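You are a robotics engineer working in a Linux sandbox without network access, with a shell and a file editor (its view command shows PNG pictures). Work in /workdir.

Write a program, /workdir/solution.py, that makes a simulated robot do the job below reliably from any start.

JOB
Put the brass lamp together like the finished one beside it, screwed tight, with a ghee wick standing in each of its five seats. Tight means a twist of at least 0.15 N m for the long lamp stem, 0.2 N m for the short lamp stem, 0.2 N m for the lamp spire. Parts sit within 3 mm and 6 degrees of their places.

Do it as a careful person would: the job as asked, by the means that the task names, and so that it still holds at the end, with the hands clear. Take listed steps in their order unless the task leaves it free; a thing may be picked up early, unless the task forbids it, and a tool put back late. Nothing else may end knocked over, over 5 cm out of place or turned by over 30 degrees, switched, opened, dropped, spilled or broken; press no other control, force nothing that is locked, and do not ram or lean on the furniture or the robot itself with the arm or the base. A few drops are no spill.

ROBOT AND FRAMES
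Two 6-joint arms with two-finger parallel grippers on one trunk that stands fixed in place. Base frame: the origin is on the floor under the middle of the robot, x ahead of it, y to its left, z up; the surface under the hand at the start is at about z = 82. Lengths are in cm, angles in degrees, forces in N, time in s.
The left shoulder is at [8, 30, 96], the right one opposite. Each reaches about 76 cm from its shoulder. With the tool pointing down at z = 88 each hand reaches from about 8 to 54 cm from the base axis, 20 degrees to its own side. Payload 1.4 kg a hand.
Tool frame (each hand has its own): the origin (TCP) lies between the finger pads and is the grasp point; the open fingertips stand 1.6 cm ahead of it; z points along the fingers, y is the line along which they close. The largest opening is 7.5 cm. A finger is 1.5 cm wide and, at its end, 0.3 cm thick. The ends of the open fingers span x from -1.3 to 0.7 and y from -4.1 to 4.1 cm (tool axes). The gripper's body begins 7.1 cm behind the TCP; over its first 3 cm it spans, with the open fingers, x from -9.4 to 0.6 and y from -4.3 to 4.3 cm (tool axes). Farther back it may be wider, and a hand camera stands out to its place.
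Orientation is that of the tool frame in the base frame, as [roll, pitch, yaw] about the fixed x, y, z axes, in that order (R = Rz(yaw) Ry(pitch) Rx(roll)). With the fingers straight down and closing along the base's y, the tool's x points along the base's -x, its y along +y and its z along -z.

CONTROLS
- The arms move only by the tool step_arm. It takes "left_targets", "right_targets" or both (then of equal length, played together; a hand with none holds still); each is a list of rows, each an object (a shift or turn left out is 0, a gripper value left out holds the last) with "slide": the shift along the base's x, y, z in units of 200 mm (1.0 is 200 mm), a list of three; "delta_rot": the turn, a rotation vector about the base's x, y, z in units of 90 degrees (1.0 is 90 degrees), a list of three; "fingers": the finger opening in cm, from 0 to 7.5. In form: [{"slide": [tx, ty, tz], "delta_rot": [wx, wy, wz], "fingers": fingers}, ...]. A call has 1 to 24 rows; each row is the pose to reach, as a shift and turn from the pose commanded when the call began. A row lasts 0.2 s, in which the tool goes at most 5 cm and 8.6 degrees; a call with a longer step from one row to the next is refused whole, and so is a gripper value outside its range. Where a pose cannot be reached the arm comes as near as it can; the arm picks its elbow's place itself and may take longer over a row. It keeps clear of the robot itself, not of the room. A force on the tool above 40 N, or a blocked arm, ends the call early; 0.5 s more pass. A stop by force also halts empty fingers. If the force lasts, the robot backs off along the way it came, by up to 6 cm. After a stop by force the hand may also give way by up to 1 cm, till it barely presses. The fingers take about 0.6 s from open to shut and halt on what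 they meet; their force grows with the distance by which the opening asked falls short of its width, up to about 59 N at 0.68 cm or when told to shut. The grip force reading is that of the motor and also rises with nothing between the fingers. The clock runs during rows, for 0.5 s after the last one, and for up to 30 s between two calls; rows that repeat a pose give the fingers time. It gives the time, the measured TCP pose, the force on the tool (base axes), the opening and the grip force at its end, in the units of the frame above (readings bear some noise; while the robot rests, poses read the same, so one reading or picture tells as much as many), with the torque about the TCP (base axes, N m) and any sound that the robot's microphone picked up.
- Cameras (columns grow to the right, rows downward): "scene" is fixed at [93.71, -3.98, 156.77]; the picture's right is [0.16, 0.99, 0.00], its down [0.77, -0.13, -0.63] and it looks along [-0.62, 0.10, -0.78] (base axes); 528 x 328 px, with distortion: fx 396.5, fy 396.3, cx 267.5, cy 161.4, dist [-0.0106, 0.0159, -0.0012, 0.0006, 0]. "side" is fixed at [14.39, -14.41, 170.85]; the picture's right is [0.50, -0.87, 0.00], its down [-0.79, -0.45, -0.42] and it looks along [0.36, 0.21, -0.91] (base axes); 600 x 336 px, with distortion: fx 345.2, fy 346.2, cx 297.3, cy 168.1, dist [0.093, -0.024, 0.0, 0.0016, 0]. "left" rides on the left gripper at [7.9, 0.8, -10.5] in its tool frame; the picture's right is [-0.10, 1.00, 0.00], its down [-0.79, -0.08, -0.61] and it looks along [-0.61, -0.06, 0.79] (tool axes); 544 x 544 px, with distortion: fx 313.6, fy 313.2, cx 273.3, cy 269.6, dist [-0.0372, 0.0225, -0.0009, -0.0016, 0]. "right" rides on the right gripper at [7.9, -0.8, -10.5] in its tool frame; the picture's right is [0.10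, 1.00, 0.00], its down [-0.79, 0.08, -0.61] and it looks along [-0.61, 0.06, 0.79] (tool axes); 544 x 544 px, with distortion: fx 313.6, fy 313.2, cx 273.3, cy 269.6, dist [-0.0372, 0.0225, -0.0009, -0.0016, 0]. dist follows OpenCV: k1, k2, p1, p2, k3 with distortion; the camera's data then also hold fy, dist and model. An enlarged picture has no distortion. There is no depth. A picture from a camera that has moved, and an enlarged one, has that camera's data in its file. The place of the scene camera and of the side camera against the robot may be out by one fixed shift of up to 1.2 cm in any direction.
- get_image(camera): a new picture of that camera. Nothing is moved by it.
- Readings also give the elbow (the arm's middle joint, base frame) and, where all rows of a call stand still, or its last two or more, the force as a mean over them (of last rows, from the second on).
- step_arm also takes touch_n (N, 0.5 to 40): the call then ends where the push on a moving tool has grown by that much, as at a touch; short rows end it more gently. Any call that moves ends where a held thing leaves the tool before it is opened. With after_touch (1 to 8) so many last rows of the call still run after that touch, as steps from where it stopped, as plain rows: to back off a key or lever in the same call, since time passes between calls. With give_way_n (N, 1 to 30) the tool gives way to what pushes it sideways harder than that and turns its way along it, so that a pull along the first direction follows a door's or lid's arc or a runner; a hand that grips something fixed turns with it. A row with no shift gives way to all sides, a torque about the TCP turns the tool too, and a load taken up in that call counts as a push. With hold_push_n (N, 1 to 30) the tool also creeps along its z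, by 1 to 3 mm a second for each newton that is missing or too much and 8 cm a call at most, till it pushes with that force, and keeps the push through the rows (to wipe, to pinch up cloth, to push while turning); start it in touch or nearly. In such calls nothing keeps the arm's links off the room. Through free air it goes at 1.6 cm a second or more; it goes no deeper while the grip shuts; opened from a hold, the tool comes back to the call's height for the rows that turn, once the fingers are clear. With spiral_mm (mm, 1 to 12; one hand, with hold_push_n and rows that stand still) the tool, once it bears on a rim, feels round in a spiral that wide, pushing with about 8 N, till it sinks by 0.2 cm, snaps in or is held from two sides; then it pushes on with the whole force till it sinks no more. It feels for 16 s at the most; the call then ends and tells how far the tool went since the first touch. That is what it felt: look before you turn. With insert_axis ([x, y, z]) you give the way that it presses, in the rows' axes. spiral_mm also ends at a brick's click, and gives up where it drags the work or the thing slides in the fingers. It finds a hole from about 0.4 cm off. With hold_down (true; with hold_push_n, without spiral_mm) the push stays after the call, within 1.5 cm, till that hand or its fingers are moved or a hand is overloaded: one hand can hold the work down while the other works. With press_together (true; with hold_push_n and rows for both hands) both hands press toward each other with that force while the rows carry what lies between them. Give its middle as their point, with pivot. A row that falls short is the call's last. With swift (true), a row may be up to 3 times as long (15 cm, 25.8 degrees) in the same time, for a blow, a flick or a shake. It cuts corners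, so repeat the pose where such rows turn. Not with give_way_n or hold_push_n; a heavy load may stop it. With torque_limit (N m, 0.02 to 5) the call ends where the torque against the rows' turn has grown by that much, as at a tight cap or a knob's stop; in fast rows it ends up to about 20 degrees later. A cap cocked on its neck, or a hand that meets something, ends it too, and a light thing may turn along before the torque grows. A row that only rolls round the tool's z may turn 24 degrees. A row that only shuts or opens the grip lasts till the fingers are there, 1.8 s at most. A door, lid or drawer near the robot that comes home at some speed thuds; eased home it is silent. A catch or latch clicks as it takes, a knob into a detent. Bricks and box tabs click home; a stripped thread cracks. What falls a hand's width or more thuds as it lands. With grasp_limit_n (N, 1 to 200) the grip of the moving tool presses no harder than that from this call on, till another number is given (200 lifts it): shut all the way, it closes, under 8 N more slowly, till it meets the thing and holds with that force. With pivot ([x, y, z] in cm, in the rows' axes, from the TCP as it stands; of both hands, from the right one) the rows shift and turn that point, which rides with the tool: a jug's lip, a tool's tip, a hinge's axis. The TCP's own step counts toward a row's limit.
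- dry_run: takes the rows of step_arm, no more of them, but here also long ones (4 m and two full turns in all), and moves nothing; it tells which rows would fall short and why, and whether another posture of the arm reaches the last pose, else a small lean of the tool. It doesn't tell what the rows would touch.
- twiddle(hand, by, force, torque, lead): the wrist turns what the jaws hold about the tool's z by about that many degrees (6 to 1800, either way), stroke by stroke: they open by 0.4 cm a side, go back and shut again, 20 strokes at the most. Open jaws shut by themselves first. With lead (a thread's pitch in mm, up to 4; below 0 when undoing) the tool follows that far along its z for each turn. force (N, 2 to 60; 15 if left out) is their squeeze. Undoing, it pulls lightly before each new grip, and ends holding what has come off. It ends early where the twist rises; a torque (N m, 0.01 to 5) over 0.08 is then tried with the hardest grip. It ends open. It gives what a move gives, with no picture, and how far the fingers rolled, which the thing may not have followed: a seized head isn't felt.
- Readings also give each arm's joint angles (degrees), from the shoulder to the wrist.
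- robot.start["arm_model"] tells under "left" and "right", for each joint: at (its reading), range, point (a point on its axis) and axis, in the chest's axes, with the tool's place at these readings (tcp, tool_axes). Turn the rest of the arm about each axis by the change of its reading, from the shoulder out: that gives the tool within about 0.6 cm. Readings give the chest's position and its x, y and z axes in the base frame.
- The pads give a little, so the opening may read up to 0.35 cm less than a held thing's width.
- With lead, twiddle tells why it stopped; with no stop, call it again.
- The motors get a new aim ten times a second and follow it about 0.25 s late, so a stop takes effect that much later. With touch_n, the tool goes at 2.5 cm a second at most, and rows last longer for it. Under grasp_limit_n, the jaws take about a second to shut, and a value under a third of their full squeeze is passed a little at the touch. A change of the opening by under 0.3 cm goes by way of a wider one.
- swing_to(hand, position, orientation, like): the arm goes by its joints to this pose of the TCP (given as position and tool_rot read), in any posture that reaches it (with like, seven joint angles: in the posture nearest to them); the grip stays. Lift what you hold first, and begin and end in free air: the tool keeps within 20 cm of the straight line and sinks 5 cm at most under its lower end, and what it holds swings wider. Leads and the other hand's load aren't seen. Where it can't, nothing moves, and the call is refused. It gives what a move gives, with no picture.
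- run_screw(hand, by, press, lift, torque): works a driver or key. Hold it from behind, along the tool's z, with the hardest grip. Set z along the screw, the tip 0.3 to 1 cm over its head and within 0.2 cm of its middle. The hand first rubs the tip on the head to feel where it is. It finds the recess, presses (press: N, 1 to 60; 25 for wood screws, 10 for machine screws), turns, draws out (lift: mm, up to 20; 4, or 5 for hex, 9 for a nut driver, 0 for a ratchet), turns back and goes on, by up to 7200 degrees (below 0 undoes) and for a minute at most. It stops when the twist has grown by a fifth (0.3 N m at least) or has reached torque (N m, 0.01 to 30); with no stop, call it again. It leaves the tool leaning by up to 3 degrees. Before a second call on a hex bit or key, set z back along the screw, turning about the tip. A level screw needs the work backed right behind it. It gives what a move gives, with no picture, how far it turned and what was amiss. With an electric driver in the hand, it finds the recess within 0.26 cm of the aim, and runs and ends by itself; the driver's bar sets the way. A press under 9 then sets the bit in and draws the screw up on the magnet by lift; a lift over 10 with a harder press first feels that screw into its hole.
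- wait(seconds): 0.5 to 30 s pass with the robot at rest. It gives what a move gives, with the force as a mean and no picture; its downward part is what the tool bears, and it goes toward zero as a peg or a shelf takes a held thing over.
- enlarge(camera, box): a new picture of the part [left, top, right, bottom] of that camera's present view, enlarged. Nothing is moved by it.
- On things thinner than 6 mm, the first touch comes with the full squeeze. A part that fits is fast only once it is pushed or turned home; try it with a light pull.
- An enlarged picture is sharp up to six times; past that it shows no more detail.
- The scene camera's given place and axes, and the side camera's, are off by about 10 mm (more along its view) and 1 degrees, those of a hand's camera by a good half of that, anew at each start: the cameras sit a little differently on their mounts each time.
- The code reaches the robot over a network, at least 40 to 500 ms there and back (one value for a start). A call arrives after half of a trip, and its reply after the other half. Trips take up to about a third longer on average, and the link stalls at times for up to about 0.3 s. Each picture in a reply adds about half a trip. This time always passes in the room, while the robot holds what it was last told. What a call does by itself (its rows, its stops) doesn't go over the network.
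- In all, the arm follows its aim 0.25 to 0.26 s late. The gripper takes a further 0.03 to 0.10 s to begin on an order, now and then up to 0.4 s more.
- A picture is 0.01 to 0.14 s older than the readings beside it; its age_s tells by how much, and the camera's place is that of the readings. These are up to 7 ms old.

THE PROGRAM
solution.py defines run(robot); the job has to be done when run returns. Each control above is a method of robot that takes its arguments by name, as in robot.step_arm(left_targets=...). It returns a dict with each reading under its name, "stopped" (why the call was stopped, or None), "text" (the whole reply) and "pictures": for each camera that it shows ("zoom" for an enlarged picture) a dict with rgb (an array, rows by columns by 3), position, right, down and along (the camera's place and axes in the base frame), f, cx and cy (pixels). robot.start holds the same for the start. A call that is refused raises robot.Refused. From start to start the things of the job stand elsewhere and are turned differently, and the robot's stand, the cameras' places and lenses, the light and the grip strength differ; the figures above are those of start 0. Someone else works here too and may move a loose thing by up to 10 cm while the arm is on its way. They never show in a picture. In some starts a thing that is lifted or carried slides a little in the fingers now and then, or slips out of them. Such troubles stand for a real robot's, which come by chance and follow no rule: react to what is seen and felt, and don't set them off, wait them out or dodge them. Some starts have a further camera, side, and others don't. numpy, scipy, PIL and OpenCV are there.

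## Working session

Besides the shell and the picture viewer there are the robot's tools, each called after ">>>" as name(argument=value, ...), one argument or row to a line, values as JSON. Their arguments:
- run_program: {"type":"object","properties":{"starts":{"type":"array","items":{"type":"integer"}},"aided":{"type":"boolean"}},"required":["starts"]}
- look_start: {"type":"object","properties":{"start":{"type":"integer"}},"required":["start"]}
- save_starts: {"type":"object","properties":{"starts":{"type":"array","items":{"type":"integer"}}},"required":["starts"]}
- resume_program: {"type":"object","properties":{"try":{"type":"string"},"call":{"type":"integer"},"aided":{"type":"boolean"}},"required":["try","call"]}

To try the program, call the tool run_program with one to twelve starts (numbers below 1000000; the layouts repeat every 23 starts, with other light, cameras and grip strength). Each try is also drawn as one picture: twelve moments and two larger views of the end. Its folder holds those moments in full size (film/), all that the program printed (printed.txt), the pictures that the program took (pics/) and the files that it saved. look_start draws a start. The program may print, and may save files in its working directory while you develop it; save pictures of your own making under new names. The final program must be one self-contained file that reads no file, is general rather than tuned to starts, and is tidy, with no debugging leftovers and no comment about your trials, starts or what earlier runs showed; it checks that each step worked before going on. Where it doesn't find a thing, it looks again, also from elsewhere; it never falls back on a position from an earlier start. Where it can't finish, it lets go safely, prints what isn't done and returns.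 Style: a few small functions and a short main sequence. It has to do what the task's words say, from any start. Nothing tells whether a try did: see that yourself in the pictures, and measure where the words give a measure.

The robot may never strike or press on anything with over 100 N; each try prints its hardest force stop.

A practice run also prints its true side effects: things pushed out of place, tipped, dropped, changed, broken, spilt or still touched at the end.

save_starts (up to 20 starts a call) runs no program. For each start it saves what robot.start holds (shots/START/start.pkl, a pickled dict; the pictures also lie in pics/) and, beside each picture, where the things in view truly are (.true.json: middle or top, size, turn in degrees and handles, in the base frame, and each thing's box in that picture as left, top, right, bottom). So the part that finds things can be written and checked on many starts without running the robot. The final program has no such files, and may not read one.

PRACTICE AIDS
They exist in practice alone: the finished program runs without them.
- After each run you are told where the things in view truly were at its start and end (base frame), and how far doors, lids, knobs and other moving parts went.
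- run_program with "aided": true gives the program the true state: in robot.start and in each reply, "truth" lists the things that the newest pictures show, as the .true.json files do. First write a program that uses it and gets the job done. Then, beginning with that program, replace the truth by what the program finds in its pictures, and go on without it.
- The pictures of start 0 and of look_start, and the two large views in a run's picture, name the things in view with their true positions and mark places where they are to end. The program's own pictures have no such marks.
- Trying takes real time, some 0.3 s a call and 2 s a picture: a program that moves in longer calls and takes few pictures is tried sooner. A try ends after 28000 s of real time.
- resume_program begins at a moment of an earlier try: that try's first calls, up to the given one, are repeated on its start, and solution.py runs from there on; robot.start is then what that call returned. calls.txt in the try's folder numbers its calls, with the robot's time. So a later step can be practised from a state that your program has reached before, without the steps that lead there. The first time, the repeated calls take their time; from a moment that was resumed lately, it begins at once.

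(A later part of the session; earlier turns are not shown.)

>>> run_program(
  starts=[208,209,210,211,212,213,214,215],
)

```text
start 208: the program ran to its end; ended at 1893 s after 927 calls; force stops 0; side effects: none; picture: runs/034_start208/film.png
truly, at the start (base frame, cm): lamp foot middle [43.1, 27.1, 84.2], turned 31.0 degrees; lamp collar middle [42.5, -9.0, 83.6], turned -90.0 degrees; oil dish middle [45.9, 2.8, 84.2], turned -70.0 degrees; ghee wick middle [31.6, 8.0, 84.5], turned -125.0 degrees; ghee wick middle [30.0, 4.0, 84.5], turned -90.0 degrees; ghee wick middle [24.4, -0.9, 82.8], turned -70.0 degrees; ghee wick middle [32.2, -7.2, 84.5], turned -117.0 degrees; ghee wick middle [42.9, -17.5, 83.6], turned -73.0 degrees; long lamp stem middle [51.5, -9.8, 87.7], turned -90.0 degrees; short lamp stem middle [23.8, 6.2, 86.3], turned -31.0 degrees; lamp spire middle [29.2, 16.9, 85.5], turned 87.0 degrees; onion middle [43.0, -48.0, 85.9], turned -90.0 degrees; finished brass lamp middle [41.7, 50.0, 95.1], turned -65.0 degrees; ginger root middle [36.0, -54.0, 83.4], turned -10.0 degrees; garlic bulb middle [46.0, -55.0, 84.6], turned -50.0 degrees; milk pan middle [65.0, -29.0, 86.9], turned -110.0 degrees
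truly, at the end (base frame, cm): lamp foot middle [44.1, 28.3, 84.2], turned -31.0 degrees; lamp collar middle [44.1, 28.2, 93.0], turned -155.0 degrees; oil dish middle [44.7, 28.3, 99.8], turned 90.0 degrees; ghee wick middle [48.6, 28.2, 100.8], turned 169.0 degrees; ghee wick middle [45.5, 32.8, 100.8], turned -45.0 degrees; ghee wick middle [45.6, 23.9, 100.8], turned 123.0 degrees; ghee wick middle [40.5, 30.9, 100.8], turned -101.0 degrees; ghee wick middle [40.5, 25.6, 100.8], turned -10.0 degrees; long lamp stem middle [44.1, 28.3, 90.1], turned -116.0 degrees; short lamp stem middle [44.1, 28.3, 98.0], turned -149.0 degrees; lamp spire middle [44.1, 28.3, 104.6], turned -118.0 degrees; finished brass lamp middle [41.7, 50.0, 95.1], turned -65.0 degrees; onion middle [43.0, -48.0, 85.9], turned -90.0 degrees; lamp board middle [41.5, -1.0, 82.4], turned -90.0 degrees; ginger root middle [36.0, -54.0, 83.4], turned -10.0 degrees; garlic bulb middle [46.0, -55.0, 84.6], turned -50.0 degrees
truly, parts that move: right burner knob turns from 0 (shut) to 180 (open) degrees: 0 at the start, 0 to 0 on the way, 0 at the end; left burner knob turns from 0 (shut) to 180 (open) degrees: 0 at the start, 0 to 0 on the way, 0 at the end; lighter button slides from 0 (shut) to 14 (open) mm: -0 at the start, -0 to -0 on the way, -0 at the end; left store cupboard door turns from 0 (shut) to 108 (open) degrees: 0 at the start, 0 to 0 on the way, 0 at the end; right store cupboard door turns from 0 (shut) to 108 (open) degrees: 0 at the start, 0 to 0 on the way, 0 at the end
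The long stem is tight, at a twist of 0.50 N m.
The short stem is tight, at a twist of 0.46 N m.
Trouble: the left arm did not get there: stopped in row 10 (left hand): the held thing left the tool; the commanded pose is now the measured one
The spire is tight, at a twist of 0.56 N m.
The lamp is put together and its wicks are set.

start 209: the program ran to its end; ended at 1885 s after 894 calls; force stops 0; side effects: none; picture: runs/034_start209/film.png
truly, at the start (base frame, cm): lamp foot middle [35.3, 20.4, 84.2], turned -75.0 degrees; lamp collar middle [50.1, -13.1, 83.6], turned -92.0 degrees; oil dish middle [53.8, -1.4, 84.2], turned -72.0 degrees; ghee wick middle [38.2, 5.3, 84.5], turned -92.0 degrees; ghee wick middle [38.0, 0.3, 84.5], turned -92.0 degrees; ghee wick middle [37.9, -4.7, 84.5], turned -92.0 degrees; ghee wick middle [38.7, -10.8, 84.5], turned -68.0 degrees; ghee wick middle [52.1, -24.5, 83.6], turned 167.0 degrees; long lamp stem middle [43.2, -17.1, 87.7], turned -105.0 degrees; short lamp stem middle [43.8, -5.4, 87.2], turned -92.0 degrees; lamp spire middle [44.1, 3.1, 86.4], turned -92.0 degrees; finished brass lamp middle [44.2, 44.6, 95.1], turned -117.0 degrees; onion middle [48.0, -53.0, 85.9], turned -90.0 degrees; lamp board middle [49.4, -5.1, 82.4], turned -92.0 degrees; ginger root middle [41.0, -59.0, 83.4], turned -10.0 degrees; milk pan middle [70.0, -34.0, 86.9], turned -110.0 degrees
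truly, at the end (base frame, cm): lamp foot middle [43.7, 18.4, 84.2], turned 130.0 degrees; lamp collar middle [43.6, 18.4, 93.0], turned 40.0 degrees; oil dish middle [44.0, 19.0, 99.8], turned 158.0 degrees; ghee wick middle [39.8, 15.9, 100.8], turned -53.0 degrees; ghee wick middle [48.3, 17.9, 100.8], turned 143.0 degrees; ghee wick middle [40.3, 21.4, 100.8], turned -85.0 degrees; ghee wick middle [45.6, 22.7, 100.8], turned -30.0 degrees; ghee wick middle [44.9, 13.9, 100.8], turned -109.0 degrees; long lamp stem middle [43.7, 18.4, 90.1], turned 125.0 degrees; short lamp stem middle [43.7, 18.4, 98.0], turned 24.0 degrees; lamp spire middle [43.7, 18.4, 104.6], turned 72.0 degrees; finished brass lamp middle [44.2, 44.6, 95.1], turned -117.0 degrees; lamp board middle [49.4, -5.1, 82.4], turned -92.0 degrees; onion middle [48.0, -53.0, 85.9], turned -90.0 degrees; ginger root middle [41.0, -59.0, 83.4], turned -10.0 degrees
truly, parts that move: right burner knob turns from 0 (shut) to 180 (open) degrees: 0 at the start, 0 to 0 on the way, 0 at the end; right store cupboard door turns from 0 (shut) to 108 (open) degrees: 0 at the start, 0 to 0 on the way, 0 at the end; lighter button slides from 0 (shut) to 14 (open) mm: -0 at the start, -0 to -0 on the way, -0 at the end; left burner knob turns from 0 (shut) to 180 (open) degrees: 0 at the start, 0 to 0 on the way, 0 at the end; left store cupboard door turns from 0 (shut) to 108 (open) degrees: 0 at the start, 0 to 0 on the way, 0 at the end
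The long stem is tight, at a twist of 0.37 N m.
The short stem is tight, at a twist of 0.43 N m.
The spire is tight, at a twist of 0.47 N m.
The lamp is put together and its wicks are set.

start 210: the program ran to its end; ended at 2193 s after 1276 calls; force stops 0; side effects: none; picture: runs/034_start210/film.png
truly, at the start (base frame, cm): lamp foot middle [53.4, 27.0, 84.2], turned 113.0 degrees; lamp collar middle [52.5, -9.0, 83.6], turned -90.0 degrees; oil dish middle [58.2, 5.8, 84.2], turned -9.0 degrees; ghee wick middle [41.1, 11.3, 84.5], turned -130.0 degrees; ghee wick middle [40.0, 4.0, 84.5], turned -90.0 degrees; ghee wick middle [44.4, 2.2, 84.5], turned 68.0 degrees; ghee wick middle [34.1, -4.4, 82.8], turned 140.0 degrees; ghee wick middle [46.2, -21.2, 83.6], turned -103.0 degrees; long lamp stem middle [73.9, -6.3, 83.6], turned 44.0 degrees; short lamp stem middle [41.4, 23.2, 86.3], turned -5.0 degrees; lamp spire middle [39.2, 16.5, 85.5], turned -146.0 degrees; onion middle [53.0, -48.0, 85.9], turned -90.0 degrees; finished brass lamp middle [54.7, 50.0, 95.1], turned -79.0 degrees; ginger root middle [46.0, -54.0, 83.4], turned -10.0 degrees; lamp board middle [51.5, -1.0, 82.4], turned -90.0 degrees; milk pan middle [75.0, -29.0, 86.9], turned -110.0 degrees
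truly, at the end (base frame, cm): lamp foot middle [53.9, 27.0, 84.2], turned 87.0 degrees; lamp collar middle [53.9, 27.0, 93.0], turned 100.0 degrees; oil dish middle [54.5, 27.0, 99.8], turned 98.0 degrees; ghee wick middle [58.3, 27.6, 100.8], turned 144.0 degrees; ghee wick middle [49.9, 29.1, 100.8], turned -73.0 degrees; ghee wick middle [54.8, 31.5, 100.8], turned 54.0 degrees; ghee wick middle [56.0, 22.8, 100.8], turned -139.0 degrees; ghee wick middle [50.6, 23.7, 100.8], turned -25.0 degrees; long lamp stem middle [53.9, 27.0, 90.1], turned 98.0 degrees; short lamp stem middle [53.9, 27.0, 98.0], turned 154.0 degrees; lamp spire middle [53.9, 27.0, 104.6], turned -55.0 degrees; finished brass lamp middle [54.7, 50.0, 95.1], turned -79.0 degrees; onion middle [53.0, -48.0, 85.9], turned -90.0 degrees; ginger root middle [46.0, -54.0, 83.4], turned -10.0 degrees; lamp board middle [51.5, -1.0, 82.4], turned -90.0 degrees
truly, parts that move: right burner knob turns from 0 (shut) to 180 (open) degrees: 0 at the start, 0 to 0 on the way, 0 at the end; right store cupboard door turns from 0 (shut) to 108 (open) degrees: 0 at the start, 0 to 0 on the way, 0 at the end; left store cupboard door turns from 0 (shut) to 108 (open) degrees: 0 at the start, 0 to 0 on the way, 0 at the end; left burner knob turns from 0 (shut) to 180 (open) degrees: 0 at the start, 0 to 0 on the way, 0 at the end; lighter button slides from 0 (shut) to 14 (open) mm: -0 at the start, -0 to -0 on the way, -0 at the end
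Trouble: the long stem could not be gripped where it was
Trouble: the long stem could not be gripped where it was
Trouble: the long stem could not be gripped where it was
The long stem is tight, at a twist of 0.43 N m.
The short stem is tight, at a twist of 0.46 N m.
The spire is tight, at a twist of 0.56 N m.
Trouble: the fingers did not close on the wick
Trouble: the wick has moved
The lamp is put together and its wicks are set.

start 211: the program ran to its end; ended at 1917 s after 1018 calls; force stops 0; side effects: none; picture: runs/034_start211/film.png
truly, at the start (base frame, cm): lamp foot middle [47.4, 19.1, 84.2], turned -10.0 degrees; lamp collar middle [47.5, -14.0, 83.6], turned -90.0 degrees; oil dish middle [50.9, -2.2, 84.2], turned -70.0 degrees; ghee wick middle [29.1, 4.3, 82.8], turned -24.0 degrees; ghee wick middle [35.0, -1.0, 84.5], turned -90.0 degrees; ghee wick middle [31.2, -3.1, 83.6], turned -155.0 degrees; ghee wick middle [30.9, -11.8, 83.9], turned 70.0 degrees; ghee wick middle [33.6, -17.9, 84.5], turned 175.0 degrees; long lamp stem middle [56.5, -14.8, 87.7], turned -90.0 degrees; short lamp stem middle [36.6, 10.6, 86.3], turned -96.0 degrees; lamp spire middle [41.0, 2.0, 86.4], turned -90.0 degrees; finished brass lamp middle [51.0, 45.3, 95.1], turned -93.0 degrees; onion middle [48.0, -53.0, 85.9], turned -90.0 degrees; lamp board middle [46.5, -6.0, 82.4], turned -90.0 degrees; ginger root middle [41.0, -59.0, 83.4], turned -10.0 degrees; milk pan middle [70.0, -34.0, 86.9], turned -110.0 degrees
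truly, at the end (base frame, cm): lamp foot middle [48.1, 19.7, 84.2], turned -73.0 degrees; lamp collar middle [48.1, 19.7, 93.0], turned 44.0 degrees; oil dish middle [48.1, 19.0, 99.8], turned 3.0 degrees; ghee wick middle [43.8, 18.2, 100.8], turned 54.0 degrees; ghee wick middle [45.3, 23.3, 100.8], turned -88.0 degrees; ghee wick middle [50.8, 23.6, 100.8], turned -141.0 degrees; ghee wick middle [48.4, 15.0, 100.8], turned 153.0 degrees; ghee wick middle [52.5, 18.4, 100.8], turned 57.0 degrees; long lamp stem middle [48.1, 19.7, 90.1], turned -99.0 degrees; short lamp stem middle [48.1, 19.7, 98.0], turned 28.0 degrees; lamp spire middle [48.1, 19.7, 104.6], turned -52.0 degrees; finished brass lamp middle [51.0, 45.3, 95.1], turned -93.0 degrees; lamp board middle [46.5, -6.0, 82.4], turned -90.0 degrees; onion middle [48.0, -53.0, 85.9], turned -90.0 degrees; ginger root middle [41.0, -59.0, 83.4], turned -10.0 degrees
truly, parts that move: right burner knob turns from 0 (shut) to 180 (open) degrees: 0 at the start, 0 to 0 on the way, 0 at the end; left store cupboard door turns from 0 (shut) to 108 (open) degrees: 0 at the start, 0 to 0 on the way, 0 at the end; lighter button slides from 0 (shut) to 14 (open) mm: -0 at the start, -0 to -0 on the way, -0 at the end; left burner knob turns from 0 (shut) to 180 (open) degrees: 0 at the start, 0 to 0 on the way, 0 at the end; right store cupboard door turns from 0 (shut) to 108 (open) degrees: 0 at the start, 0 to 0 on the way, 0 at the end
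The long stem is tight, at a twist of 0.51 N m.
The short stem is tight, at a twist of 0.51 N m.
The spire is tight, at a twist of 0.62 N m.
Trouble: the wick has moved
The lamp is put together and its wicks are set.

start 212: the program ran to its end; ended at 1630 s after 945 calls; force stops 0; side effects: none; picture: runs/034_start212/film.png
truly, at the start (base frame, cm): lamp foot middle [53.6, 20.7, 84.2], turned 27.0 degrees; lamp collar middle [47.5, -14.0, 83.6], turned -90.0 degrees; oil dish middle [53.1, -0.8, 84.2], turned -86.0 degrees; ghee wick middle [31.4, 10.0, 83.6], turned -162.0 degrees; ghee wick middle [39.0, 10.1, 83.6], turned -145.0 degrees; ghee wick middle [30.7, -3.0, 83.6], turned -7.0 degrees; ghee wick middle [38.5, -11.1, 84.5], turned 159.0 degrees; ghee wick middle [41.0, -17.4, 84.5], turned -27.0 degrees; long lamp stem middle [38.6, -4.0, 87.7], turned 139.0 degrees; short lamp stem middle [33.7, 24.6, 86.3], turned 118.0 degrees; lamp spire middle [41.9, 26.4, 85.5], turned -95.0 degrees; finished brass lamp middle [50.8, 40.0, 95.1], turned -75.0 degrees; onion middle [48.0, -53.0, 85.9], turned -90.0 degrees; lamp board middle [46.5, -6.0, 82.4], turned -90.0 degrees; lighter button middle [76.7, 21.8, 91.6], slid to -0.0 (shut 0.0, open 1.4); ginger root middle [41.0, -59.0, 83.4], turned -10.0 degrees
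truly, at the end (base frame, cm): lamp foot middle [55.6, 19.8, 84.2], turned 132.0 degrees; lamp collar middle [55.7, 19.8, 93.0], turned -177.0 degrees; oil dish middle [55.8, 19.0, 99.8], turned 19.0 degrees; ghee wick middle [60.2, 19.7, 100.8], turned 111.0 degrees; ghee wick middle [51.9, 22.5, 100.8], turned -149.0 degrees; ghee wick middle [57.2, 24.1, 100.8], turned 40.0 degrees; ghee wick middle [52.1, 16.9, 100.8], turned -124.0 degrees; ghee wick middle [57.2, 15.4, 100.8], turned 31.0 degrees; long lamp stem middle [55.6, 19.8, 90.1], turned -71.0 degrees; short lamp stem middle [55.6, 19.8, 98.0], turned 9.0 degrees; lamp spire middle [55.6, 19.8, 104.6], turned -42.0 degrees; finished brass lamp middle [50.8, 40.0, 95.1], turned -75.0 degrees; lamp board middle [46.5, -6.0, 82.4], turned -90.0 degrees; onion middle [48.0, -53.0, 85.9], turned -90.0 degrees; ginger root middle [41.0, -59.0, 83.4], turned -10.0 degrees
truly, parts that move: lighter button slides from 0 (shut) to 14 (open) mm: -0 at the start, -0 to -0 on the way, -0 at the end; right burner knob turns from 0 (shut) to 180 (open) degrees: 0 at the start, 0 to 0 on the way, 0 at the end; left store cupboard door turns from 0 (shut) to 108 (open) degrees: 0 at the start, 0 to 0 on the way, 0 at the end; left burner knob turns from 0 (shut) to 180 (open) degrees: 0 at the start, 0 to 0 on the way, 0 at the end; right pot cupboard door turns from 0 (shut) to 108 (open) degrees: 0 at the start, 0 to 0 on the way, 0 at the end
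The long stem is tight, at a twist of 0.52 N m.
The short stem is tight, at a twist of 0.48 N m.
The spire is tight, at a twist of 0.55 N m.
Trouble: the wick is not where it was expected
The lamp is put together and its wicks are set.

start 213: the program ran to its end; ended at 1666 s after 949 calls; force stops 0; side effects: none; picture: runs/034_start213/film.png
truly, at the start (base frame, cm): lamp foot middle [52.6, 18.3, 84.2], turned -179.0 degrees; lamp collar middle [57.5, -14.0, 83.6], turned -90.0 degrees; oil dish middle [60.9, -2.2, 84.2], turned -70.0 degrees; ghee wick middle [42.6, 23.6, 83.6], turned 114.0 degrees; ghee wick middle [41.8, 18.3, 83.6], turned 166.0 degrees; ghee wick middle [45.0, -6.0, 84.5], turned -90.0 degrees; ghee wick middle [40.6, -9.7, 83.6], turned 34.0 degrees; ghee wick middle [45.0, -16.0, 84.5], turned -90.0 degrees; long lamp stem middle [66.5, -14.8, 87.7], turned -90.0 degrees; short lamp stem middle [38.4, -3.1, 86.3], turned 6.0 degrees; lamp spire middle [46.0, 12.7, 83.6], turned 6.0 degrees; finished brass lamp middle [58.5, 43.4, 95.1], turned -94.0 degrees; onion middle [58.0, -53.0, 85.9], turned -90.0 degrees; lamp board middle [56.5, -6.0, 82.4], turned -90.0 degrees; ginger root middle [51.0, -59.0, 83.4], turned -10.0 degrees; garlic bulb middle [61.0, -60.0, 84.6], turned -50.0 degrees
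truly, at the end (base frame, cm): lamp foot middle [53.1, 18.6, 84.2], turned 168.0 degrees; lamp collar middle [53.2, 18.6, 93.0], turned 43.0 degrees; oil dish middle [53.4, 18.0, 99.8], turned 19.0 degrees; ghee wick middle [54.7, 14.3, 100.8], turned 139.0 degrees; ghee wick middle [49.5, 15.8, 100.8], turned -157.0 degrees; ghee wick middle [49.4, 21.2, 100.8], turned -84.0 degrees; ghee wick middle [57.8, 18.7, 100.8], turned -63.0 degrees; ghee wick middle [54.6, 23.0, 100.8], turned -91.0 degrees; long lamp stem middle [53.1, 18.6, 90.1], turned -63.0 degrees; short lamp stem middle [53.1, 18.6, 98.0], turned 175.0 degrees; lamp spire middle [53.1, 18.6, 104.6], turned -73.0 degrees; finished brass lamp middle [58.5, 43.4, 95.1], turned -94.0 degrees; lamp board middle [56.5, -6.0, 82.4], turned -90.0 degrees
truly, parts that move: right burner knob turns from 0 (shut) to 180 (open) degrees: 0 at the start, 0 to 0 on the way, 0 at the end; lighter button slides from 0 (shut) to 14 (open) mm: -0 at the start, -0 to -0 on the way, -0 at the end; left burner knob turns from 0 (shut) to 180 (open) degrees: 0 at the start, 0 to 0 on the way, 0 at the end; left store cupboard door turns from 0 (shut) to 108 (open) degrees: 0 at the start, 0 to 0 on the way, 0 at the end; right store cupboard door turns from 0 (shut) to 108 (open) degrees: 0 at the start, 0 to 0 on the way, 0 at the end; right pot cupboard door turns from 0 (shut) to 108 (open) degrees: 0 at the start, 0 to 0 on the way, 0 at the end
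The long stem is tight, at a twist of 0.40 N m.
The short stem is tight, at a twist of 0.35 N m.
The spire is tight, at a twist of 0.58 N m.
The lamp is put together and its wicks are set.

start 214: the program ran to its end; ended at 1897 s after 1078 calls; force stops 0; side effects: none; picture: runs/034_start214/film.png
truly, at the start (base frame, cm): lamp foot middle [57.1, 17.0, 84.2], turned 177.0 degrees; lamp collar middle [52.5, -14.0, 83.6], turned -90.0 degrees; oil dish middle [55.9, -2.2, 84.2], turned -70.0 degrees; ghee wick middle [40.0, 10.2, 83.6], turned -4.0 degrees; ghee wick middle [40.0, -1.0, 84.5], turned -90.0 degrees; ghee wick middle [39.1, -7.0, 84.5], turned -170.0 degrees; ghee wick middle [39.0, -15.1, 84.5], turned 15.0 degrees; ghee wick middle [39.4, -22.8, 83.6], turned -37.0 degrees; long lamp stem middle [40.6, 4.4, 87.7], turned 30.0 degrees; short lamp stem middle [46.0, -6.5, 87.2], turned -90.0 degrees; lamp spire middle [37.7, 22.4, 85.5], turned -11.0 degrees; finished brass lamp middle [57.4, 33.8, 95.1], turned -83.0 degrees; onion middle [53.0, -53.0, 85.9], turned -90.0 degrees; lamp board middle [51.5, -6.0, 82.4], turned -90.0 degrees; ginger root middle [46.0, -59.0, 83.4], turned -10.0 degrees; garlic bulb middle [56.0, -60.0, 84.6], turned -50.0 degrees
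truly, at the end (base frame, cm): lamp foot middle [54.0, 13.6, 84.2], turned -151.0 degrees; lamp collar middle [54.1, 13.6, 93.0], turned -169.0 degrees; oil dish middle [54.7, 13.3, 99.8], turned 72.0 degrees; ghee wick middle [49.7, 12.0, 100.8], turned 29.0 degrees; ghee wick middle [51.4, 17.2, 100.8], turned -108.0 degrees; ghee wick middle [56.8, 17.3, 100.8], turned -160.0 degrees; ghee wick middle [58.4, 12.0, 100.8], turned -110.0 degrees; ghee wick middle [54.1, 9.0, 100.8], turned 25.0 degrees; long lamp stem middle [54.0, 13.6, 90.1], turned 113.0 degrees; short lamp stem middle [54.0, 13.6, 98.0], turned 130.0 degrees; lamp spire middle [54.0, 13.6, 104.6], turned 160.0 degrees; finished brass lamp middle [57.4, 33.8, 95.1], turned -83.0 degrees; lamp board middle [51.5, -6.0, 82.4], turned -90.0 degrees; onion middle [53.0, -53.0, 85.9], turned -90.0 degrees; ginger root middle [46.0, -59.0, 83.4], turned -10.0 degrees
truly, parts that move: right burner knob turns from 0 (shut) to 180 (open) degrees: 0 at the start, 0 to 0 on the way, 0 at the end; left store cupboard door turns from 0 (shut) to 108 (open) degrees: 0 at the start, 0 to 0 on the way, 0 at the end; lighter button slides from 0 (shut) to 14 (open) mm: -0 at the start, -0 to -0 on the way, -0 at the end; left burner knob turns from 0 (shut) to 180 (open) degrees: 0 at the start, 0 to 0 on the way, 0 at the end; right pot cupboard door turns from 0 (shut) to 108 (open) degrees: 0 at the start, 0 to 0 on the way, 0 at the end; right store cupboard door turns from 0 (shut) to 108 (open) degrees: 0 at the start, 0 to 0 on the way, 0 at the end
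The long stem is tight, at a twist of 0.41 N m.
The short stem is tight, at a twist of 0.43 N m.
Trouble: the left arm did not get there: stopped in row 12 (left hand): the held thing left the tool; the commanded pose is now the measured one
The spire is tight, at a twist of 0.44 N m.
The lamp is put together and its wicks are set.

start 215: the program ran to its end; ended at 2515 s after 1191 calls; force stops 0; side effects: nl spire on the floor; picture: runs/034_start215/film.png
truly, at the start (base frame, cm): lamp foot middle [51.3, 17.0, 84.2], turned -113.0 degrees; lamp collar middle [52.5, -19.0, 83.6], turned -90.0 degrees; oil dish middle [55.9, -7.2, 84.2], turned -70.0 degrees; ghee wick middle [38.5, 17.5, 83.6], turned -9.0 degrees; ghee wick middle [42.9, -0.9, 84.5], turned -1.0 degrees; ghee wick middle [34.1, -9.1, 83.6], turned 7.0 degrees; ghee wick middle [41.8, -14.8, 84.5], turned 174.0 degrees; ghee wick middle [45.1, -31.2, 83.6], turned 179.0 degrees; long lamp stem middle [61.5, -19.8, 87.7], turned -90.0 degrees; short lamp stem middle [46.0, -11.5, 87.2], turned -90.0 degrees; lamp spire middle [35.9, -1.0, 85.5], turned 6.0 degrees; finished brass lamp middle [50.6, 40.9, 95.1], turned -120.0 degrees; lamp board middle [51.5, -11.0, 82.4], turned -90.0 degrees; onion middle [53.0, -58.0, 85.9], turned -90.0 degrees; ginger root middle [46.0, -64.0, 83.4], turned -10.0 degrees; left burner knob middle [76.6, 32.0, 87.3], turned to 0.0 degrees (shut 0.0, open 180.0)
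truly, at the end (base frame, cm): lamp foot middle [53.3, 16.3, 84.2], turned -85.0 degrees; lamp collar middle [53.3, 16.4, 93.0], turned -124.0 degrees; oil dish middle [52.9, 15.9, 99.8], turned -39.0 degrees; ghee wick middle [38.5, 17.5, 83.6], turned -9.0 degrees; ghee wick middle [47.5, -5.5, 84.5], turned -2.0 degrees; ghee wick middle [34.1, -9.1, 83.6], turned 7.0 degrees; ghee wick middle [41.8, -14.8, 84.5], turned 174.0 degrees; ghee wick middle [45.1, -31.2, 83.6], turned 179.0 degrees; long lamp stem middle [53.3, 16.3, 90.1], turned -10.0 degrees; short lamp stem middle [53.3, 16.3, 98.0], turned -176.0 degrees; lamp spire middle [22.4, 24.6, 1.6], turned 32.0 degrees; finished brass lamp middle [50.6, 40.9, 95.1], turned -120.0 degrees; lamp board middle [51.5, -11.0, 82.4], turned -90.0 degrees
truly, parts that move: left burner knob turns from 0 (shut) to 180 (open) degrees: 0 at the start, 0 to 0 on the way, 0 at the end; right burner knob turns from 0 (shut) to 180 (open) degrees: 0 at the start, 0 to 0 on the way, 0 at the end; left store cupboard door turns from 0 (shut) to 108 (open) degrees: 0 at the start, 0 to 0 on the way, 0 at the end; lighter button slides from 0 (shut) to 14 (open) mm: -0 at the start, -0 to -0 on the way, -0 at the end; right pot cupboard door turns from 0 (shut) to 108 (open) degrees: 0 at the start, 0 to 0 on the way, 0 at the end
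The long stem is tight, at a twist of 0.41 N m.
The short stem is tight, at a twist of 0.45 N m.
Trouble: the left arm did not get there: stopped in row 7 (left hand): the held thing left the tool; the commanded pose is now the measured one
Trouble: the spire was not found
Trouble: the spire was not found
Trouble: the spire was not found
Trouble: the spire was not found
Trouble: the spire was not found
Trouble: the spire was not found
Trouble: the spire was not found
Trouble: the spire was not found
Trouble: the spire was not found
Trouble: the spire was not found
Trouble: the spire was not found
Trouble: the spire was not found
Trouble: the spire was not found
Trouble: the spire was not found
Trouble: the spire was not found
Trouble: the spire was not found
Trouble: the spire was not found
Trouble: the spire was not found
Trouble: the spire was not found
Not done: spire, wick, wick, wick, wick, wick
```

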